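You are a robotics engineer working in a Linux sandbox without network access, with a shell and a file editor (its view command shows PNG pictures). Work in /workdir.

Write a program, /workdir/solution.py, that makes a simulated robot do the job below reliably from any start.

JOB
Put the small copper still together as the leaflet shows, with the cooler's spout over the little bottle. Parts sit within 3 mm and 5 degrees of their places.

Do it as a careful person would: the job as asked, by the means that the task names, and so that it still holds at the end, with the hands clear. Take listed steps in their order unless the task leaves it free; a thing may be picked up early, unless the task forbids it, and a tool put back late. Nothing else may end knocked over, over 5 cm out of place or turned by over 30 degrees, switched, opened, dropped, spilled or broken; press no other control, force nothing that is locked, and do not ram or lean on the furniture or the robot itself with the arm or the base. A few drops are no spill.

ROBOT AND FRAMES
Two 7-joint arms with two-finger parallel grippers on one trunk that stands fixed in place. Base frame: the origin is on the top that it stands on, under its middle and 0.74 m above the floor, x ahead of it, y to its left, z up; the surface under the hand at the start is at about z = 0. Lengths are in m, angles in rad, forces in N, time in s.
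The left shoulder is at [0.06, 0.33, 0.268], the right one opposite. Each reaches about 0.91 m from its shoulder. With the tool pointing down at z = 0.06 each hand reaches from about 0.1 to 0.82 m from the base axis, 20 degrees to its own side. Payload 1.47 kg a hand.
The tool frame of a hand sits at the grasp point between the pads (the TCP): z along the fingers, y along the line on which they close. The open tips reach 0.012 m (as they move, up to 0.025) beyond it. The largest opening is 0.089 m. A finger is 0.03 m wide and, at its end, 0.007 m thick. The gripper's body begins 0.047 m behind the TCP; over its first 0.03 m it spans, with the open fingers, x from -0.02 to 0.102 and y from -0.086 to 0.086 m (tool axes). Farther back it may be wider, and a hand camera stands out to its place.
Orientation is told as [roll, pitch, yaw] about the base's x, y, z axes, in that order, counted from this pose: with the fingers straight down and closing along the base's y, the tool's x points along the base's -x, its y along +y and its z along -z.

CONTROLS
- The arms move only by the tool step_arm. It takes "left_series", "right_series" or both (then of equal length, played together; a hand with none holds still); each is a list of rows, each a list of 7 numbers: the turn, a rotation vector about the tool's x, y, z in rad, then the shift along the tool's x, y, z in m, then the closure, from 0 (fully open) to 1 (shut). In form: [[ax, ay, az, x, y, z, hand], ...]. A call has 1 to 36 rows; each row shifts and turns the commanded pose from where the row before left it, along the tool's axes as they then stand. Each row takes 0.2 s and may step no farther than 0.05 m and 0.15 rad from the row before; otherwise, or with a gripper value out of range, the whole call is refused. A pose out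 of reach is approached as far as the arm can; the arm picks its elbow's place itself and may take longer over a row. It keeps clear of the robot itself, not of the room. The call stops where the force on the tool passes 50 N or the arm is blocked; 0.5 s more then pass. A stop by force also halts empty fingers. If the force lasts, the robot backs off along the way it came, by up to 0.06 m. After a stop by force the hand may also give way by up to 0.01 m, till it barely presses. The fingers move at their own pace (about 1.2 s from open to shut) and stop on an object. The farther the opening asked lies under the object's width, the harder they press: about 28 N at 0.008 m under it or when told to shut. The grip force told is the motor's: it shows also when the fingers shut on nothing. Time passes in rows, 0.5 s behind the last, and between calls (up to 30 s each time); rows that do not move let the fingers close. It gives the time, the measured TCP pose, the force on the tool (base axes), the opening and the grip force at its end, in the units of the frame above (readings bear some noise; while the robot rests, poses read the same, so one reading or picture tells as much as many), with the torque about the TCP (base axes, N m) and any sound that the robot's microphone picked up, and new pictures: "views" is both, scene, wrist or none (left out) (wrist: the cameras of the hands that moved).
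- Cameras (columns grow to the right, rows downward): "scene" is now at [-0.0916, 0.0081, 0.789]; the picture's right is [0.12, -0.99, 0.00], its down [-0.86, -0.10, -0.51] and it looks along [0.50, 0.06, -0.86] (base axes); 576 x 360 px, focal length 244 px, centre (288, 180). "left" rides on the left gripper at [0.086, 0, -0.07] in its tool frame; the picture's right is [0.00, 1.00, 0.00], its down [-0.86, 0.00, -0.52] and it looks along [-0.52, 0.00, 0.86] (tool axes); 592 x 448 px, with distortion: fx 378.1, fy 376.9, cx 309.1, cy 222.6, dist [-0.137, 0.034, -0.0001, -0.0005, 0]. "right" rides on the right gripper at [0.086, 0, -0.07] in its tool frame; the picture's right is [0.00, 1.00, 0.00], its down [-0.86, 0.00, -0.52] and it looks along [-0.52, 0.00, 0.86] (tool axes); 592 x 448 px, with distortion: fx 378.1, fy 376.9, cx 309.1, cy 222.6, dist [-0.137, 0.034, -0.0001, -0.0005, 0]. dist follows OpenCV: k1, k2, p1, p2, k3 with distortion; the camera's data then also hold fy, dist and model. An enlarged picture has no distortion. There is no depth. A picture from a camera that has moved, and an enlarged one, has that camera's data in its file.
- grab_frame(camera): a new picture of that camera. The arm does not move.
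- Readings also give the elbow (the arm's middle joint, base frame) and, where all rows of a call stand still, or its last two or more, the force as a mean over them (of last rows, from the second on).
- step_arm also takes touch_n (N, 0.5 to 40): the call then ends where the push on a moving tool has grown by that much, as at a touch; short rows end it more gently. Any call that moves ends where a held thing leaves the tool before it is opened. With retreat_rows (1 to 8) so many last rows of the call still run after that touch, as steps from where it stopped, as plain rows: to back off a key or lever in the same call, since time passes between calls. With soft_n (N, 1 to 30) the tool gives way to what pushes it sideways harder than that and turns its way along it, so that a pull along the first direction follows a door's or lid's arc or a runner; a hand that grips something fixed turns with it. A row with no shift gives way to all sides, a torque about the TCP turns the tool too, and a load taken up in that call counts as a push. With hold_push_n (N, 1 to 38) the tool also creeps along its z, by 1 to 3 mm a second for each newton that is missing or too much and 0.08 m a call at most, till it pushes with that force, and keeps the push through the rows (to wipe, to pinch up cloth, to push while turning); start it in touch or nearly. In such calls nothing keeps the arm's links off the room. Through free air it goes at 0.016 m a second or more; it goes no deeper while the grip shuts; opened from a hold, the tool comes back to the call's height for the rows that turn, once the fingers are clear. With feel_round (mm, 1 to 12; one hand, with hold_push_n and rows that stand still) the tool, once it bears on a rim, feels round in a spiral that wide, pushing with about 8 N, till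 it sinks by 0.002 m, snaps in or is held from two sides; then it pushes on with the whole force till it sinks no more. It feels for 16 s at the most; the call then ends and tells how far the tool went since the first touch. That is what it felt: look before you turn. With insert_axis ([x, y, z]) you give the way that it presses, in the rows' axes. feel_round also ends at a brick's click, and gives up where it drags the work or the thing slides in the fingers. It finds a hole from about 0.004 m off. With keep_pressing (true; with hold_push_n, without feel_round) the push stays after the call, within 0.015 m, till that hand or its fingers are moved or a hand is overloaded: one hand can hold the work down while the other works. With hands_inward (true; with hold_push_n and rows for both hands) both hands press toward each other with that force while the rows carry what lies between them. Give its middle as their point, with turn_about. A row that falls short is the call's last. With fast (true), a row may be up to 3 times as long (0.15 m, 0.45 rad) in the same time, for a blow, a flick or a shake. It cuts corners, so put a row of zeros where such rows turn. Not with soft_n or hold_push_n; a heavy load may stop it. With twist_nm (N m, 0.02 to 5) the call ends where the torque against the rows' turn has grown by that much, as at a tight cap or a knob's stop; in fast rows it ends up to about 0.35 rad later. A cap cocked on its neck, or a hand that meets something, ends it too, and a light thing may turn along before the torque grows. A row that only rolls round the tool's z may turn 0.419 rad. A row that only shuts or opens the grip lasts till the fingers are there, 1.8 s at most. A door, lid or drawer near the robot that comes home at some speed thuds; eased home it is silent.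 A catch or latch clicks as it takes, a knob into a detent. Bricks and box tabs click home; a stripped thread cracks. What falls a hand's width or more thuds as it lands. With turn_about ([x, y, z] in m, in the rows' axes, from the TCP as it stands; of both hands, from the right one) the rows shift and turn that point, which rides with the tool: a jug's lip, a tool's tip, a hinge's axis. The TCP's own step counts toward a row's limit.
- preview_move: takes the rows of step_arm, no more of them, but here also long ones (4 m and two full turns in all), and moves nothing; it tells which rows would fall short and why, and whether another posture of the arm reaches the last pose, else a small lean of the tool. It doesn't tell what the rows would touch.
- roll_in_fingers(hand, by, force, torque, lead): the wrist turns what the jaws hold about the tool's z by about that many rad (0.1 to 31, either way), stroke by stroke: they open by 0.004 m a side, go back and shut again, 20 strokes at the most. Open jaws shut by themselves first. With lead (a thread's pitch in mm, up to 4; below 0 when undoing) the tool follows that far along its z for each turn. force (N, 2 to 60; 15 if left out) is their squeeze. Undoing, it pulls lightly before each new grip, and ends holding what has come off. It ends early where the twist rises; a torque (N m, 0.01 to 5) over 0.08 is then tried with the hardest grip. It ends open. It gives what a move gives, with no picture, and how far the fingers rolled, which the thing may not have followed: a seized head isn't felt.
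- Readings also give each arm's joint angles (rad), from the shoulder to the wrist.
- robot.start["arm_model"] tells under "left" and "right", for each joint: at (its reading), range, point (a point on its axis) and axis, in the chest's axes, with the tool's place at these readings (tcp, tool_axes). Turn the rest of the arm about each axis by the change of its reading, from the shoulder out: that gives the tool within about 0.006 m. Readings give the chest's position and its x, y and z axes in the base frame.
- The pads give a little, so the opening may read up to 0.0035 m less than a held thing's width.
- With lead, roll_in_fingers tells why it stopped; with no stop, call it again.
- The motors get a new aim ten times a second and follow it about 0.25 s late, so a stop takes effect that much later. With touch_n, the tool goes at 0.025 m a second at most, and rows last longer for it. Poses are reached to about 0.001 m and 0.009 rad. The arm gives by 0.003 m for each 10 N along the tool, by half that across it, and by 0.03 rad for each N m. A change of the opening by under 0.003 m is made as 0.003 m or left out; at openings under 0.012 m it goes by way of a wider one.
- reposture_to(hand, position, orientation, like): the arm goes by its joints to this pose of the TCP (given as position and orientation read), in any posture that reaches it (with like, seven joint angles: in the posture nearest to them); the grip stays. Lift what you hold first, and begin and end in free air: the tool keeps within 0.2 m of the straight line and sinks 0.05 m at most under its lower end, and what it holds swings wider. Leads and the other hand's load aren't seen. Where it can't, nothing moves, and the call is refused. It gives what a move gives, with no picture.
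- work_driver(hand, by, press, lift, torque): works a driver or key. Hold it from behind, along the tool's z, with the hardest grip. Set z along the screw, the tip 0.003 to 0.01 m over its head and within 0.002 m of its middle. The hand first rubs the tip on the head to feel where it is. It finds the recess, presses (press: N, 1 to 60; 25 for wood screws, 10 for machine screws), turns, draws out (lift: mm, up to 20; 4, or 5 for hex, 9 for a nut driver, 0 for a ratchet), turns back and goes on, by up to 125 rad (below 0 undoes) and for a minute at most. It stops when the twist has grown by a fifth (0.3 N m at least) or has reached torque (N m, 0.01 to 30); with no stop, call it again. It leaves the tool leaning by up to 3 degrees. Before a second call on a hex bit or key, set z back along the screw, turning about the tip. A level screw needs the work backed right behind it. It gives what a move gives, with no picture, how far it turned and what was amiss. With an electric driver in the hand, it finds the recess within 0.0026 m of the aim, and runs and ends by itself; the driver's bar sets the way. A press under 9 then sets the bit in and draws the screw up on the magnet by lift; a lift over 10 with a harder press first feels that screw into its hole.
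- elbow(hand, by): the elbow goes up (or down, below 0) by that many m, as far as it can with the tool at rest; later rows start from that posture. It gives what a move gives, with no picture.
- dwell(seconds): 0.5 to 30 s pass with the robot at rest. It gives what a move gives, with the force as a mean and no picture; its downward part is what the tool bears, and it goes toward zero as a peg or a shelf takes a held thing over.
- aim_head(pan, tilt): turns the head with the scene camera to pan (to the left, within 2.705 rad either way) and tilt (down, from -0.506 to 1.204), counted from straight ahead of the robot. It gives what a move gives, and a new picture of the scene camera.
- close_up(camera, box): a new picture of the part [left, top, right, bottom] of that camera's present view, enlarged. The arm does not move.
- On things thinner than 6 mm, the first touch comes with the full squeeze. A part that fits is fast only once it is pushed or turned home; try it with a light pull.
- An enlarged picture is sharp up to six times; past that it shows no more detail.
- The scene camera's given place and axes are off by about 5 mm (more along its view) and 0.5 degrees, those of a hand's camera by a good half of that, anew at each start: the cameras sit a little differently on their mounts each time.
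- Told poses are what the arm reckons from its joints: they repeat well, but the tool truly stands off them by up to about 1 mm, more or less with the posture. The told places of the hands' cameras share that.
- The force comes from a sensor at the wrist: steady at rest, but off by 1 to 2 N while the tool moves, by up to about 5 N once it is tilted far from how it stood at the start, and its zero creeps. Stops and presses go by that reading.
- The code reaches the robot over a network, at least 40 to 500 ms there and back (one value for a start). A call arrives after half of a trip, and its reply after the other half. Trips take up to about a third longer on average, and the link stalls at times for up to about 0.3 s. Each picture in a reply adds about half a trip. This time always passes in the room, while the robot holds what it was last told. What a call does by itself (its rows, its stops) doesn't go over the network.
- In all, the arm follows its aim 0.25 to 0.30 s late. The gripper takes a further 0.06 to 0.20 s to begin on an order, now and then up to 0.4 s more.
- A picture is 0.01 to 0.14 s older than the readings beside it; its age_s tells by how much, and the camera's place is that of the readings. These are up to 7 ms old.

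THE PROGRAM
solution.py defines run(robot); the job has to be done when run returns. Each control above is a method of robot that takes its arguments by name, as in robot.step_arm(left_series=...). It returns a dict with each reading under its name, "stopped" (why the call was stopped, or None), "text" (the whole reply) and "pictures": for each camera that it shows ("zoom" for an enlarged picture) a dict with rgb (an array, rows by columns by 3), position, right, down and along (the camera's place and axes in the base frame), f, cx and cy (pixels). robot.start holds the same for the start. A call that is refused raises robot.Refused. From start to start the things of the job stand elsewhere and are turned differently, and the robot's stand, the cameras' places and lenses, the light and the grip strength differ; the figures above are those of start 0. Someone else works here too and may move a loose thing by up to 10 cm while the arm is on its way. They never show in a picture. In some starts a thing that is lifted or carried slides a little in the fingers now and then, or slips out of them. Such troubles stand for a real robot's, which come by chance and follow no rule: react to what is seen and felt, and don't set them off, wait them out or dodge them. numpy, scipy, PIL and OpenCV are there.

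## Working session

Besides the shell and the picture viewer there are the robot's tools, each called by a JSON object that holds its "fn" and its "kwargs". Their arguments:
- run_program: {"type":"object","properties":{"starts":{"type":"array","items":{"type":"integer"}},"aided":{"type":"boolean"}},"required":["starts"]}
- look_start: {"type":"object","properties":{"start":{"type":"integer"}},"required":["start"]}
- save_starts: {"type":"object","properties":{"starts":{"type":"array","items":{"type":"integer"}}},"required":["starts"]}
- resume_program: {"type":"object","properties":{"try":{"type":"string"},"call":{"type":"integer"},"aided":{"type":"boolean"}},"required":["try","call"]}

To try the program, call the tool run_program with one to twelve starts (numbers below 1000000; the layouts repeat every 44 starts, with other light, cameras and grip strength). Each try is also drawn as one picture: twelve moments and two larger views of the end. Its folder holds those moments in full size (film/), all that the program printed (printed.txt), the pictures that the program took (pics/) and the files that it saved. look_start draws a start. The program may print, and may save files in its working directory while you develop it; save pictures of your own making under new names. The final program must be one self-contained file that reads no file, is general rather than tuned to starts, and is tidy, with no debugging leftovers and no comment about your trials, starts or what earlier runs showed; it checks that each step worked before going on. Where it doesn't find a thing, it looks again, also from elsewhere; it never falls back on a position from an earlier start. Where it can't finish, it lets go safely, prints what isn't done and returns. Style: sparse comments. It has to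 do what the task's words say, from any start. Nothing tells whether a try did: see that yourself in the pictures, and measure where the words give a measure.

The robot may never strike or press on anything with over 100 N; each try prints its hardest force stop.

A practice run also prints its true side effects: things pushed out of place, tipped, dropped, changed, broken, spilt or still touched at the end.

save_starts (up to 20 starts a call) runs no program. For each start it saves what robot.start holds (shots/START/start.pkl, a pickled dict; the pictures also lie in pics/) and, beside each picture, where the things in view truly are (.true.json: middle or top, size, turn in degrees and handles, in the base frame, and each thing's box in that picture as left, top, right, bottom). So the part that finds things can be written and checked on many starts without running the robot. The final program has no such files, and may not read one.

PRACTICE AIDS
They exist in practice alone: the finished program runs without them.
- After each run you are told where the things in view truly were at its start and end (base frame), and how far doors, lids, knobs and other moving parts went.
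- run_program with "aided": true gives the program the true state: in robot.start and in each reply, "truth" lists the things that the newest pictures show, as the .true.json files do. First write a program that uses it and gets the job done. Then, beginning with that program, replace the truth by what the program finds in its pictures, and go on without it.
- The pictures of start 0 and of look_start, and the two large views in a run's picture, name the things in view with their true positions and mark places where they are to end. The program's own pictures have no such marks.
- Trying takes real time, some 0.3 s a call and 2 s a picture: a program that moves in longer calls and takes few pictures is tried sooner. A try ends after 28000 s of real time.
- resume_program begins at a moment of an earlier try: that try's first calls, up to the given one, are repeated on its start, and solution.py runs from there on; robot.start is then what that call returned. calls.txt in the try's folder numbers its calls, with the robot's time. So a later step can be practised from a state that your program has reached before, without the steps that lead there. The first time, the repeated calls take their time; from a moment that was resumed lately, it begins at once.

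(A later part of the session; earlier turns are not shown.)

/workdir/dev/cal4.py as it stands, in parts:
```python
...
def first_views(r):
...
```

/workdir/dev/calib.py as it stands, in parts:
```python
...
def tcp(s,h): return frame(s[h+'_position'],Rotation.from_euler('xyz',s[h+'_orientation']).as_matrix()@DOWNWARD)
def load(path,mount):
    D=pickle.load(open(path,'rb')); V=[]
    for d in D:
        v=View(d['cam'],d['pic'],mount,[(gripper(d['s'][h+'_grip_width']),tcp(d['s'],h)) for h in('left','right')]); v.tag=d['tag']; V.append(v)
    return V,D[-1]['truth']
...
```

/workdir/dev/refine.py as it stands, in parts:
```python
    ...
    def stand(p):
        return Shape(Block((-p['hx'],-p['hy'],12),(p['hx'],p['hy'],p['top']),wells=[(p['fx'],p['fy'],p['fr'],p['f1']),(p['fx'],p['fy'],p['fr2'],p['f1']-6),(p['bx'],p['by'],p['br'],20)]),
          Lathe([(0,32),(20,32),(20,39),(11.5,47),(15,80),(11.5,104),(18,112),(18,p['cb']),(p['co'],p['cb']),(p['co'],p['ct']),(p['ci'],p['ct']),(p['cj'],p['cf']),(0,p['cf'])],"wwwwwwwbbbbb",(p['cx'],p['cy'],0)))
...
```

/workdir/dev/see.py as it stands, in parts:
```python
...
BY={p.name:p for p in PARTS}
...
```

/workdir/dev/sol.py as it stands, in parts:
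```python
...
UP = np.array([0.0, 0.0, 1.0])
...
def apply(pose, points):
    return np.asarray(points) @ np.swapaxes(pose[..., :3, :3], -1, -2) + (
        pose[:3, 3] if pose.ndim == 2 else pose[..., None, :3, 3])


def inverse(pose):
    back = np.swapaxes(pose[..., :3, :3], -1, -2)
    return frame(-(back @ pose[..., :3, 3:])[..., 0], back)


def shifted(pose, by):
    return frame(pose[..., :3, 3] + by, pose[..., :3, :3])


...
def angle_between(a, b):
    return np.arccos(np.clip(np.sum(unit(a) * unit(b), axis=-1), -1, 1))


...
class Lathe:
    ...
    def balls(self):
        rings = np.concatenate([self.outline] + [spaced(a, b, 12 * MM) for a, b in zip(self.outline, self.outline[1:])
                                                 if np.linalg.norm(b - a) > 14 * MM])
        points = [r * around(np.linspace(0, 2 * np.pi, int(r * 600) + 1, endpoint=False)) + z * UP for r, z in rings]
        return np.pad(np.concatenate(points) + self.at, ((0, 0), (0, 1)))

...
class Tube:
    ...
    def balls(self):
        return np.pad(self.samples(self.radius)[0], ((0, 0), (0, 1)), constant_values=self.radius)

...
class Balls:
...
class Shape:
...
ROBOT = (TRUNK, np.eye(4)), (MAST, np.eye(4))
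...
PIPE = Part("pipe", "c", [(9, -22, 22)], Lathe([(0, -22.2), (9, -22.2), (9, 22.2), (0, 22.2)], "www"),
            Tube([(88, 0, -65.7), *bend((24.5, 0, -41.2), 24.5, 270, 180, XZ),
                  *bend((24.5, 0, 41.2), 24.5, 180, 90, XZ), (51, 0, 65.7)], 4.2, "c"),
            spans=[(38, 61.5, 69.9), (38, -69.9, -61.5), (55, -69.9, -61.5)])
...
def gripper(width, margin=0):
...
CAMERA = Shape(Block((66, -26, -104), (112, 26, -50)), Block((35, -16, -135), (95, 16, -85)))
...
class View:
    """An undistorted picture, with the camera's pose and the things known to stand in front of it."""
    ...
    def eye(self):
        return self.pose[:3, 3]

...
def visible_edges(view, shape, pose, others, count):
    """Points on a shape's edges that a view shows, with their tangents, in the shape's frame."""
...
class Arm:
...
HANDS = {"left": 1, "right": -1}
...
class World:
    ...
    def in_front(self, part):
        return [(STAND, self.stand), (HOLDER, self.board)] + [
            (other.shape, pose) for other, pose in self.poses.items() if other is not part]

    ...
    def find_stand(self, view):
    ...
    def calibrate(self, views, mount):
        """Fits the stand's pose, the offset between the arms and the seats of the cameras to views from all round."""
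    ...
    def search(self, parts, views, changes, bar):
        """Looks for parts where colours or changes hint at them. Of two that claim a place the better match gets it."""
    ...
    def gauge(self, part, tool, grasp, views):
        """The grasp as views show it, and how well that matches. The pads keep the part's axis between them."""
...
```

View /workdir/runs/023_start45/film.png

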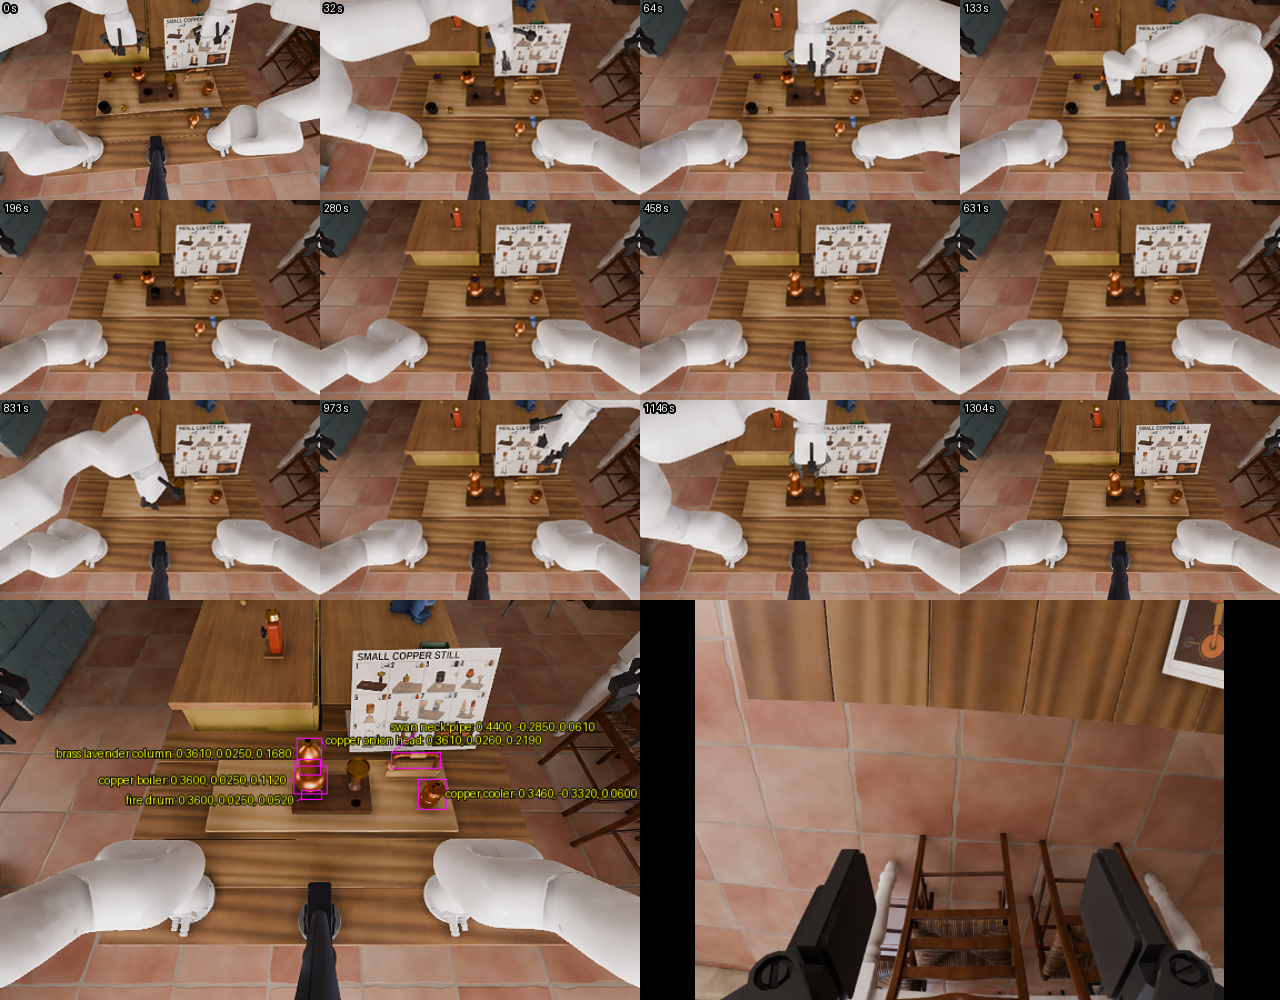

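```bash
cd /workdir; export OMP_NUM_THREADS=1 OPENBLAS_NUM_THREADS=1; cat > dev/drops.py <<'EOF'
import re,glob,sys,numpy as np
for f in sorted(x for p in sys.argv[1].split(',') for x in glob.glob('runs/%s/log.txt'%p)):
    L=open(f).read().split('\n')
    for i,l in enumerate(L):
        m=re.search(r'PUT (\w+) False misfit inf',l)
        if not m: continue
        j=max(k for k in range(i) if 'PLAN' in L[k]); seg=L[j:i]
        st=[k for k,x in enumerate(seg) if 'left the tool' in x]
        where='?'
        if st:
            g=seg[st[0]+1]; a=re.search(r'\((-?\d+) (-?\d+) (-?\d+)\).*?off \[(.*?)\]',g)
            if a: where=(np.array(a.groups()[:3],float)+np.array(a.group(4).split(),float)).round().astype(int)
        pick=re.search(r'pick (\(.*?\) lean \d+).*place (\(.*?\) lean \d+)',seg[0]).groups()
        nxt=[x for x in L[i:] if 'found '+m.group(1) in x and 'NOT' not in x][:1]
        print(f[5:-8],m.group(1),*pick,'| at',where,'->',re.search(r'\(.*?tilt [\d.]+',nxt[0]).group(0) if nxt else 'GONE','STG' if 'STAGING' in seg[0] else '')
EOF
python3 dev/drops.py '01[6-9]*,02*'
```

```text
016_start1 burner (356 25 75) lean 1 (360 25 70) lean 0 | at [360  26 105] -> (359.2 31.7 21.7) tilt 13.1 
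016_start1 boiler (478 77 95) lean 0 (360 25 153) lean 0 | at [449  65 183] -> (475.5 77.6 12.0) tilt 0.0 
016_start25 column (457 359 53) lean 31 (364 139 188) lean 60 | at [456 360 258] -> GONE 
016_start38 bottle (175 -264 35) lean 28 (305 315 48) lean 28 | at ? -> (189.4 -263.1 14.6) tilt 91.4 STG
016_start38 bottle (171 -265 36) lean 29 (310 322 48) lean 29 | at ? -> (190.4 -264.6 27.3) tilt 110.1 STG
016_start38 bottle (176 -264 41) lean 25 (309 320 54) lean 25 | at ? -> (188.3 -258.3 27.4) tilt 109.9 STG
016_start8 column (332 387 58) lean 15 (314 128 188) lean 15 | at [331 388 128] -> (323.9 382.2 12.0) tilt 0.0 
017_start1 head (169 -213 41) lean 10 (423 264 52) lean 10 | at ? -> GONE STG
017_start15 burner (343 257 64) lean 0 (359 125 70) lean 0 | at [358 133 106] -> (348.3 207.1 12.0) tilt 0.0 
018_start1 pipe (439 -285 112) lean 0 (368 -40 303) lean 0 | at ? -> (480.1 -319.0 22.2) tilt 90.3 
018_start10 pipe (378 11 302) lean 26 (366 4 301) lean 33 | at ? -> (158.9 -60.7 11.5) tilt 90.9 
018_start15 drum (209 394 54) lean 17 (361 129 71) lean 30 | at [263 300 128] -> (208.2 374.3 0.0) tilt 0.0 
020_start12 boiler (406 313 95) lean 0 (310 174 153) lean 0 | at [335 210 182] -> (373.5 270.9 12.0) tilt 0.0 
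021_start13 column (475 418 57) lean 0 (358 175 187) lean 0 | at [477 417  88] -> (471.8 429.1 12.0) tilt 0.0 
021_start13 cooler (381 -198 73) lean 0 (376 45 183) lean 0 | at [ 382 -198  117] -> (383.5 -197.5 12.0) tilt 0.0 
021_start13 cooler (384 -197 116) lean 0 (376 45 226) lean 0 | at ? -> (367.1 7.1 67.4) tilt 115.2 
021_start14 drum (180 426 54) lean 27 (313 130 71) lean 30 | at [279 269 129] -> (274.7 337.5 12.0) tilt 0.0 
021_start14 column (348 378 57) lean 0 (310 125 187) lean 0 | at [340 316 173] -> (326.4 379.8 12.0) tilt 0.0 
021_start14 column (326 380 57) lean 0 (310 125 187) lean 0 | at ? -> (291.8 269.1 12.0) tilt 0.0 
021_start17 head (207 -204 95) lean 0 (310 26 265) lean 0 | at [ 207 -204  171] -> (208.8 -194.7 12.0) tilt 0.0 
021_start17 head (209 -195 52) lean 0 (310 26 223) lean 0 | at ? -> (210.7 -198.8 12.0) tilt 0.0 
021_start22 head (314 302 93) lean 15 (361 80 263) lean 15 | at ? -> (331.0 207.9 12.0) tilt 0.0 
021_start23 bottle (171 -186 73) lean 0 (268 -5 97) lean 0 | at [ 180 -185  103] -> (172.0 -201.4 15.0) tilt 90.7 
021_start7 column (456 397 57) lean 0 (360 174 187) lean 0 | at [400 269 203] -> (429.1 304.8 12.0) tilt 0.0 
022_start13 drum (223 386 49) lean 30 (364 178 64) lean 45 | at ? -> (234.1 379.9 10.7) tilt 21.1 
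022_start23 boiler (363 270 95) lean 0 (309 125 153) lean 0 | at [349 235 176] -> (369.1 270.3 12.0) tilt 0.0 
022_start28 head (165 55 39) lean 5 (416 382 53) lean 5 | at [165  55 203] -> (257.0 62.5 12.0) tilt 0.0 STG
022_start31 column (471 65 57) lean 0 (359 74 187) lean 0 | at [471  65  96] -> (469.7 60.3 12.0) tilt 0.0 
022_start31 bottle (521 391 33) lean 45 (303 -47 67) lean 45 | at [519 393 152] -> (521.4 414.4 15.6) tilt 93.9 
023_start33 column (461 475 49) lean 20 (312 220 184) lean 15 | at [465 473  84] -> (448.2 506.8 8.5) tilt 23.8 
023_start33 cooler (280 -151 73) lean 0 (327 95 183) lean 0 | at [ 290 -149  102] -> (256.7 -142.6 39.0) tilt 89.5 
023_start36 drum (200 297 57) lean 15 (310 70 69) lean 15 | at [309  70 132] -> (286.4 180.9 12.0) tilt 0.0 
023_start36 cooler (279 -259 73) lean 0 (327 -55 183) lean 0 | at ? -> (312.3 -244.6 38.4) tilt 89.9 
023_start45 bottle (519 344 31) lean 45 (307 -92 68) lean 45 | at [432 311  72] -> GONE 
```

```bash
cd /workdir; export OMP_NUM_THREADS=1 OPENBLAS_NUM_THREADS=1; cat > dev/gset.py <<'EOF'
# collects gauge events into /tmp/gauges.pkl
import sys; sys.path.insert(0,'dev')
from cal4 import *
NAMES={'spirit burner':'burner','fire drum':'drum','copper boiler':'boiler','brass lavender column':'column','copper onion head':'head','little bottle':'bottle','copper cooler':'cooler','swan neck pipe':'pipe'}
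out=[]
for r in sorted(x for p in sys.argv[1].split(',') for x in glob.glob('/workdir/runs/'+p)):
    D0,mount=first_views(r); V=[d['view'] for d in D0]; w=World(); w.find_stand(V[0]); w.calibrate(V,mount)
    D=pickle.load(open(r+'/views.pkl','rb')); bias=w.stand[:3,3]-np.array(D0[-1]['truth']['still stand']['centre'])*[1,1,0]
    for i,d in enumerate(D):
        for f in d['fits']:
            if f[0]=='gauge' and d['cam']!='scene':
                t=[v for k,v in D[i+1]['truth'].items() if NAMES.get(k)==f[1]][0]
                old=D[-1]['mount'][d['cam']]; off=mount[d['cam']][0]-(old[0] if isinstance(old,tuple) else 0)
                out.append(dict(run=os.path.basename(r),n=i,part=f[1],pose=shifted(f[2],off),views=[{k:x[k] for k in('cam','pic','s')} for x in D[i:i+2]],mount=mount,stand=w.stand,poses=d['poses'],truth=t,bias=bias))
pickle.dump(out,open('/tmp/gauges.pkl','wb')); print(len(out))
EOF
python3 dev/gset.py '018*,02*'; cat > dev/gev.py <<'EOF'
import sys; sys.path.insert(0,'dev')
from see import *
G=pickle.load(open('/tmp/gauges.pkl','rb'))
start=pickle.load(open('/workdir/shots/0/start.pkl','rb')); arms={h:Arm(start,h) for h in HANDS}
def event(g):
    V=[]
    for d in g['views']:
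        s=d['s']; T={h:shifted(tcp(s,h),g['mount'][h][0]) for h in HANDS}
        masks=[(gripper(max(0,round(s[h+'_grip_width'],4)),1),T[h]) for h in HANDS]+[(CAMERA,T[h]) for h in HANDS if h!=d['cam']]
        masks+=[(Shape(Balls(arms[h].balls(np.array(s[h+'_joint angles'])))),np.eye(4)) for h in HANDS]+[ROBOT[0]]
        V.append(View(d['cam'],dict(d['pic'],rgb=cv2.imdecode(d['pic']['rgb'],1)),g['mount'],masks))
    w=World(); w.stand=w.board=g['stand']; w.poses={BY[k]:v for k,v in g['poses'].items()}
    return w,BY[g['part']],T[V[0].camera],V
def error(g,part,p):
    e=(apply(p,part.shape.middle-[0.0021*(part is PIPE),0,0])-g['truth']['centre']-g['bias'])*1e3
    tilt=np.degrees(angle_between(p[:3,0] if part is PIPE else p[:3,2],-UP if part is PIPE else UP))
    return e,tilt-g['truth'].get('tilt',0)
if __name__=='__main__':
    k,m=map(int,sys.argv[1].split('/')); res=[]
    for i,g in list(enumerate(G))[k::m]:
        w,part,tool,V=event(g); grasp=inverse(g['pose'])@tool
        new,sup=w.gauge(part,tool,grasp,V); p=tool@inverse(new); e,t=error(g,part,p); e0,t0=error(g,part,g['pose'])
        n=[len(visible_edges(v,part.shape,p,w.in_front(part),300)[0]) for v in V]
        print('%4.1f %4.1f'%(np.linalg.norm(e),abs(t)),i,g['run'],g['n'],g['part'],'sup %.2f'%sup,n,'err',e,'before %.1f %.1f'%(np.linalg.norm(e0),t0),flush=True)
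EOF
python3 dev/gev.py 0/2 > /tmp/g0.txt & python3 dev/gev.py 1/2 > /tmp/g1.txt; wait; cat /tmp/g0.txt /tmp/g1.txt > /tmp/gA.txt; sort -rn /tmp/gA.txt | head -22; echo; sort -k2,2rn /tmp/gA.txt | head -12; awk '{s+=$1;t+=$2}END{print s/NR,t/NR}' /tmp/gA.txt
```

```text
410
387.0 74.0 47 018_start10 139 pipe sup 0.58 [78, 116] err [252.4  77.4 283. ] before 386.6 -72.9
305.0  1.7 114 018_start2 65 pipe sup 0.57 [118, 0] err [-74.1 242.6 169.4] before 304.8 -1.9
262.8 93.4 14 018_start1 76 pipe sup 0.17 [53, 0] err [-81.8 205.7 141.6] before 258.3 -95.0
121.4 90.0 15 018_start1 77 pipe sup 0.22 [65, 140] err [-74.4  23.3  93. ] before 117.2 -97.7
63.2 89.2 13 018_start1 75 pipe sup 0.24 [70, 51] err [  4.1 -46.6 -42.6] before 63.1 -90.7
57.1  1.8 115 018_start2 66 pipe sup 0.57 [115, 148] err [ 0.8 -0.7 57.1] before 55.9 0.3
49.5  1.0 43 018_start10 131 pipe sup 0.57 [70, 132] err [-1.2 -0.4 49.4] before 48.3 0.0
43.8 32.1 12 018_start1 74 pipe sup 0.40 [90, 56] err [  6.1 -43.2  -3.6] before 36.0 -42.9
38.9 14.5 48 018_start10 154 pipe sup 0.60 [98, 150] err [ 0.2 -2.3 38.8] before 37.9 -13.3
36.3  2.9 68 018_start15 67 pipe sup 0.64 [99, 126] err [ 1.   2.1 36.3] before 36.3 0.1
35.9  1.4 79 018_start16 56 pipe sup 0.60 [96, 125] err [-0.4  0.9 35.9] before 36.4 0.3
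35.7  2.3 35 018_start10 105 pipe sup 0.50 [88, 117] err [-0.8  0.  35.7] before 36.4 0.3
35.6 95.2 8 018_start1 46 bottle sup 0.63 [52, 190] err [-2.8  2.7 35.4] before 38.6 -96.9
35.6  0.6 93 018_start19 20 drum sup 0.74 [210, 267] err [ 1.4 -0.3 35.5] before 35.7 0.1
35.4  0.5 17 018_start10 15 drum sup 0.54 [280, 303] err [ 0.4  0.5 35.4] before 34.6 0.2
35.4  0.2 81 018_start18 15 drum sup 0.89 [208, 268] err [ 0.7  1.8 35.3] before 35.1 0.3
35.3  4.6 58 018_start11 55 pipe sup 0.52 [93, 145] err [-2.8 -2.1 35.1] before 35.4 0.2
35.3  0.4 60 018_start15 27 drum sup 0.51 [270, 255] err [ 0.3  1.  35.3] before 34.8 0.2
35.2  1.0 116 018_start2 85 pipe sup 0.55 [95, 127] err [-2.5  0.5 35.1] before 35.7 0.1
35.1  1.7 90 018_start18 56 pipe sup 0.57 [90, 130] err [-0.6  1.8 35. ] before 36.1 0.4
35.0 95.3 197 021_start13 93 cooler sup 0.32 [196, 337] err [23.6 25.9  1.5] before 34.8 -112.7
35.0  2.2 32 018_start10 90 pipe sup 0.46 [116, 145] err [-0.6 -1.4 34.9] before 35.9 0.2

35.0 95.3 197 021_start13 93 cooler sup 0.32 [196, 337] err [23.6 25.9  1.5] before 34.8 -112.7
35.6 95.2 8 018_start1 46 bottle sup 0.63 [52, 190] err [-2.8  2.7 35.4] before 38.6 -96.9
262.8 93.4 14 018_start1 76 pipe sup 0.17 [53, 0] err [-81.8 205.7 141.6] before 258.3 -95.0
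121.4 90.0 15 018_start1 77 pipe sup 0.22 [65, 140] err [-74.4  23.3  93. ] before 117.2 -97.7
63.2 89.2 13 018_start1 75 pipe sup 0.24 [70, 51] err [  4.1 -46.6 -42.6] before 63.1 -90.7
387.0 74.0 47 018_start10 139 pipe sup 0.58 [78, 116] err [252.4  77.4 283. ] before 386.6 -72.9
 7.9 63.1 363 023_start33 65 cooler sup 0.15 [291, 25] err [3.4 2.3 6.7] before 8.4 -64.9
13.7 48.7 378 023_start36 67 cooler sup 0.21 [282, 64] err [ 6.3  1.3 12.1] before 18.7 -48.8
14.1 47.1 362 023_start33 63 cooler sup 0.32 [284, 22] err [ 6.8  0.6 12.3] before 19.1 -47.4
15.7 45.4 379 023_start36 69 cooler sup 0.15 [289, 0] err [-6.4 -3.2 13.9] before 20.0 -46.8
43.8 32.1 12 018_start1 74 pipe sup 0.40 [90, 56] err [  6.1 -43.2  -3.6] before 36.0 -42.9
 6.2 22.4 46 018_start10 138 pipe sup 0.60 [77, 113] err [ 2.4 -1.2 -5.6] before 7.3 -22.5
11.7432 2.67293
```

```bash
cd /workdir; grep -v 018_ /tmp/gA.txt > /tmp/gB.txt; sort -rn /tmp/gB.txt | head -22; echo; sort -k2,2rn /tmp/gB.txt | sed -n '6,16p'; for s in 33 36; do echo == $s; grep -vE "^ *[0-9]+ +[0-9]+     (go|repost|ELBOW)" runs/023_start$s/log.txt | grep -v TOUCH | cut -c1-180 | awk '/PLAN cooler/{f=1} /PLAN pipe/{f=0} f' | grep -vE "stock|search"; done
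```

```text
35.0 95.3 197 021_start13 93 cooler sup 0.32 [196, 337] err [23.6 25.9  1.5] before 34.8 -112.7
27.8  2.6 260 022_start13 18 drum sup 0.24 [90, 117] err [-1.9  1.9 27.6] before 28.7 2.9
27.4  0.6 259 022_start13 16 drum sup 0.25 [87, 239] err [ 4.4  0.8 27. ] before 29.9 -2.7
15.7 45.4 379 023_start36 69 cooler sup 0.15 [289, 0] err [-6.4 -3.2 13.9] before 20.0 -46.8
14.1 47.1 362 023_start33 63 cooler sup 0.32 [284, 22] err [ 6.8  0.6 12.3] before 19.1 -47.4
13.7 48.7 378 023_start36 67 cooler sup 0.21 [282, 64] err [ 6.3  1.3 12.1] before 18.7 -48.8
10.5  6.4 371 023_start35 40 bottle sup 0.37 [94, 52] err [-8.7  0.5 -5.9] before 0.6 0.3
 7.9 63.1 363 023_start33 65 cooler sup 0.15 [291, 25] err [3.4 2.3 6.7] before 8.4 -64.9
 7.8  3.7 131 020_start10 34 head sup 0.51 [136, 78] err [ 4.5  1.1 -6.2] before 1.3 0.3
 4.1  0.1 380 023_start36 83 cooler sup 0.50 [264, 289] err [4.  0.3 0.7] before 1.6 -1.0
 3.6  0.2 123 020_start1 49 bottle sup 0.58 [128, 122] err [ 0.3 -1.1  3.4] before 1.0 1.8
 3.1  0.8 154 020_start24 10 burner sup 0.57 [159, 152] err [ 0.1 -2.   2.3] before 3.0 0.4
 3.0  1.1 180 020_start39 53 cooler sup 0.53 [248, 38] err [-2.3 -0.4  1.8] before 1.8 0.1
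 3.0  0.6 177 020_start39 35 column sup 0.52 [246, 351] err [-2.2 -0.3  2. ] before 1.8 -1.0
 2.8  0.8 314 022_start29 22 boiler sup 0.53 [280, 251] err [-0.   0.2  2.8] before 1.4 -0.7
 2.7  5.3 155 020_start24 16 burner sup 0.47 [179, 142] err [-0.5 -0.7  2.5] before 0.9 0.1
 2.5  0.5 170 020_start3 56 cooler sup 0.62 [323, 193] err [ 1.3 -0.3 -2.1] before 1.8 0.1
 2.5  0.3 211 021_start17 28 column sup 0.51 [307, 181] err [-0.7 -1.9  1.4] before 2.2 0.3
 2.5  0.1 179 020_start39 47 bottle sup 0.65 [115, 0] err [-2.1  0.   1.2] before 1.0 0.2
 2.4  0.3 298 022_start27 88 bottle sup 0.69 [123, 0] err [-2.2 -1.  -0.2] before 0.9 0.2
 2.3  0.1 213 021_start17 63 bottle sup 0.50 [99, 0] err [-2.  -1.2 -0.2] before 2.1 -0.8
 2.2  0.4 130 020_start10 28 column sup 0.52 [327, 173] err [ 1.9 -0.2  1. ] before 1.5 0.1

10.5  6.4 371 023_start35 40 bottle sup 0.37 [94, 52] err [-8.7  0.5 -5.9] before 0.6 0.3
 2.7  5.3 155 020_start24 16 burner sup 0.47 [179, 142] err [-0.5 -0.7  2.5] before 0.9 0.1
 7.8  3.7 131 020_start10 34 head sup 0.51 [136, 78] err [ 4.5  1.1 -6.2] before 1.3 0.3
27.8  2.6 260 022_start13 18 drum sup 0.24 [90, 117] err [-1.9  1.9 27.6] before 28.7 2.9
 0.3  2.5 269 022_start13 72 pipe sup 0.54 [117, 120] err [-0.3  0.1  0. ] before 1.3 0.1
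 1.5  2.5 326 022_start30 46 cooler sup 0.51 [256, 172] err [ 0.2 -1.5 -0.1] before 1.3 0.4
 1.1  2.1 400 023_start44 74 bottle sup 0.58 [86, 99] err [ 0.8  0.5 -0.4] before 3.0 -0.8
 1.9  1.7 294 022_start27 52 pipe sup 0.48 [114, 122] err [-1.7 -0.   0.8] before 2.6 -0.6
 0.6  1.5 359 023_start33 45 head sup 0.48 [131, 169] err [-0.1 -0.3  0.5] before 1.4 -1.9
 1.2  1.5 125 020_start1 61 cooler sup 0.47 [264, 0] err [0.4 0.1 1.1] before 1.8 0.2
 1.6  1.5 291 022_start27 34 head sup 0.58 [186, 0] err [-0.4 -1.1 -1. ] before 3.5 -1.7
== 33
 870 203 PLAN cooler 6s l w54 c0.9 pick (280 -151 73) lean 0 to -122 cam -165 place (327 95 183) lean 0 to -180 cam -165
 872 204     grip l 62 ->62.1 F [-0.1 -0.6  0.3]
 881 206   refine #62 cooler sup 0.49 0.53 (280.1 -150.3 12.0) tilt 0.0 to -176 moved [0.6 0.3 0. ] mm [-0.   0.  -0.1] deg  |err [ 0.9 -0.3  0.1] tilt 0 yaw -90.0
 883 207     grip l 74 ->74.0 F [-0.1 -0.6  0.2]
 890 210     grip l 0 ->54.3 F [-0.1 -0.5  0.6]
 902 214   gauge #63 cooler sup 0.50 in tool [ 7.9  0.3 -1.1] mm [-0.1 -0.9 -3.5] deg  |err [ 6.2  0.7 12.1] tilt 48 yaw -83.0
 903 214   seat [0. 0. 0.] mm [0. 0. 0.] deg
 914 217   lower 18.8 [ 0.2  0.5 18.8] mm [ 0.1 -0.2 -0.1] deg F [-0.1 -0.4 -1.5]
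 919 220   gauge #65 cooler sup 0.15 in tool [ 4.2  1.1 -1.5] mm [-0.4  1.   1.7] deg  |err [3.2 2.1 6. ] tilt 65 yaw -83.0
 921 221     grip l 0 ->54.0 F [-0.2 -0.8 -1.6]
 925 222       STOP step_arm stopped in row 13 (left hand): the held thing left the tool
 925 222   TRAVEL FAILED left (289 -149 102) lean 1 to 19 cam -169 [ 0.7  0.4  0.4  2.  -0.2  0.8 -1.7]
 927 223     grip l 0 ->7.3 F [-0.1  0.8  4.6]
 933 225     grip l 74 ->74.0 F [-0.2 -0.7  0.2]
 947 229   refine #67 cooler sup 0.08 0.08 (279.5 -145.2 46.0) tilt 2.3 to -78 moved [-1.9  5.5  1.4] mm [ 2.4  0.6 -0.4] deg  |err [-40.3   8.   38.2] tilt 90 yaw -101.0
 947 229 PUT cooler False misfit inf lost
1027 249   found cooler (256.7 -142.6 39.0) tilt 89.5 to -11 score 0.78  |err [-0.9 -0.2 -0.8] tilt 90 yaw -101.0
1048 249 PLAN cooler 21s r w54 c5.5 pick (300 -154 51) lean 32 to -33 cam 177 place (314 95 167) lean 60 to -180 cam -180
1050 250     grip r 62 ->62.4 F [-0.4 -0.4  0.2]
1062 253   refine #78 cooler sup 0.51 0.49 (256.5 -142.5 39.4) tilt 89.0 to -11 moved [-0.2  0.1  0.4] mm [-2.3 -0.  -0.5] deg  |err [-1.2  0.2  0.1] tilt 90 yaw -101.0
1064 254     grip r 74 ->74.5 F [-0.4 -0.4  0.2]
1070 257     grip r 0 ->54.8 F [-0.3 -0.6  0.4]
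1103 262   gauge #79 cooler sup 0.48 in tool [ 0.8 -1.2  0.5] mm [ 0.1  1.3 -0.4] deg  |err [-0.2 -0.4 -0.6] tilt 1 yaw -90.0
1103 262   seat [-1.9  0.4  0. ] mm [0. 0. 0.] deg
1114 265   lower -0.4 [-0.3 -0.1 -0.4] mm [ 0.2 -0.3 -0.2] deg F [ 0.8 -0.1  0.3]
1116 266     grip r 74 ->74.5 F [0.3 0.1 0.2]
1127 270   refine #81 cooler sup 0.49 0.62 (324.7 94.9 122.0) tilt 0.0 to 144 moved [ 0.2 -0.1  0.3] mm [-0.2  0.3  0.1] deg  |err [ 0.4 -0.1  0.1] tilt 0 yaw -90.0
1127 270 PUT cooler True misfit 0.63 [-1.9  0.3  0. ] mm [-0.   0.  -0.1] deg
== 36
 871 214 PLAN cooler 11s l w54 c2.0 pick (279 -259 73) lean 0 to -84 cam 26 place (327 -55 183) lean 0 to -180 cam 180
 873 215     grip l 62 ->62.9 F [0.4 0.5 0. ]
 880 217   refine #66 cooler sup 0.47 0.45 (280.6 -258.2 12.0) tilt 0.0 to -88 moved [1.2 0.9 0. ] mm [ 0.  -0.  -0.5] deg  |err [ 0.2 -0.1  0.1] tilt 0 yaw 116.0
 882 218     grip l 74 ->74.7 F [ 0.6  0.3 -0.2]
 891 221     grip l 0 ->54.8 F [0.8 0.2 0. ]
 911 225   gauge #67 cooler sup 0.21 in tool [ 9.2 -0.1 -1.7] mm [ 0.4  0.2 -7.9] deg  |err [ 6.3  1.4 12.1] tilt 49 yaw -82.0
 915 226     grip l 0 ->54.0 F [-0.1  0.7 -0.9]
 931 229   gauge #69 cooler sup 0.15 in tool [ 8.1  0.2 -3. ] mm [-0.2 -1.4 -9.2] deg  |err [-6.4 -3.  13.9] tilt 47 yaw 123.0
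 933 230     grip l 0 ->54.0 F [ 0.5  0.4 -1.9]
 938 232     grip l 74 ->74.4 F [ 0.5  0.5 -0.1]
 953 236   refine #71 cooler sup 0.06 0.06 (273.5 -254.5 42.7) tilt 1.8 to -44 moved [-6.9  3.9  3.4] mm [  1.    1.2 -16.1] deg  |err [22.6  8.2 33.4] tilt 90 yaw 116.0
 953 236 PUT cooler False misfit inf lost
1030 256   found cooler (312.3 -244.6 38.4) tilt 89.9 to -154 score 0.75  |err [-0.4 -1.5 -2.6] tilt 90 yaw 116.0
1050 256 PLAN cooler 21s l w54 c6.4 pick (262 -269 47) lean 4 to -63 cam -154 place (320 294 68) lean 90 to 90 cam -90 STAGING cooler
1052 257     grip l 62 ->62.5 F [ 0.7  0.6 -0.2]
1060 259   refine #82 cooler sup 0.42 0.42 (311.9 -243.9 41.1) tilt 89.7 to -154 moved [-0.5  0.7  2.7] mm [-0.3  0.2 -0. ] deg  |err [-0.8 -0.7  0.4] tilt 90 yaw 116.0
1062 260     grip l 74 ->74.4 F [ 0.6  0.3 -0.1]
1070 263     grip l 0 ->54.4 F [0.7 0.3 0.2]
1085 267   gauge #83 cooler sup 0.50 in tool [-0.2 -0.3  1. ] mm [-14.1  -0.9   0.1] deg  |err [4.  0.4 0.7] tilt 1 yaw -165.0
1091 269     grip l 0 ->54.4 F [ 0.4  0.6 -2.2]
1101 271     grip l 74 ->74.4 F [ 0.3  0.4 -0.2]
1119 276   refine #85 cooler sup 0.37 0.49 (320.5 283.1 12.0) tilt 0.0 to 130 moved [ 0.1 -0.5 -0.6] mm [ 0.1  0.2 13. ] deg  |err [-0.1 -0.5  0.1] tilt 0 yaw -152.0
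1119 276 PUT cooler True misfit inf lost
1189 297   found cooler (321.0 282.9 12.0) tilt 0.0 to 89 score 0.80  |err [ 0.2 -0.9  0.1] tilt 0 yaw -152.0
1200 297 PLAN cooler 11s l w54 c1.5 pick (325 284 71) lean 15 to 14 cam -166 place (328 -51 181) lean 15 to 75 cam -105
1201 298     grip l 62 ->62.5 F [0.8 0.6 0.1]
1207 300   refine #96 cooler sup 0.43 0.55 (319.7 282.4 12.0) tilt 0.0 to -2 moved [-1.3 -0.5 -0. ] mm [ 0.   0.  -1.4] deg  |err [-0.7 -1.1  0.1] tilt 0 yaw -152.0
1209 301     grip l 74 ->74.4 F [0.8 0.4 0.2]
1217 304     grip l 0 ->54.4 F [ 1.2  0.1 -0.1]
1233 308   gauge #97 cooler sup 0.58 in tool [-0.  -0.9 -1.2] mm [ 0.5  0.1 -1. ] deg  |err [ 0.4 -0.4  0.7] tilt 1 yaw -89.0
1233 308   seat [ 0.  -0.4  0. ] mm [0. 0. 0.] deg
1243 311   lower 1.2 [ 0.2 -0.2  1.2] mm [ 0.4 -0.4  0.1] deg F [ 0.8  0.5 -1.8]
1245 312     grip l 74 ->74.0 F [0.7 0.4 0.2]
1256 317   refine #99 cooler sup 0.50 0.65 (327.0 -54.9 122.0) tilt 0.0 to -156 moved [-0.4  0.3 -1.1] mm [-0.4  0.4 -0.1] deg  |err [0.8 0.2 0.1] tilt 0 yaw -91.0
1256 317 PUT cooler True misfit 0.08 [0.2 0.1 0. ] mm [ 0.   0.  -0.1] deg
```

```bash
cd /workdir; ls; wc -l src/*.py
```

```text
dev
pics
runs
shots
solution.py
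src
start0
tab.py
   307 src/a_geometry.py
   130 src/b_models.py
   236 src/c_edges.py
   198 src/d_search.py
    78 src/e_arm.py
   103 src/f_rig.py
   286 src/g_world.py
   311 src/h_plan.py
   280 src/i_job.py
  1929 total
```

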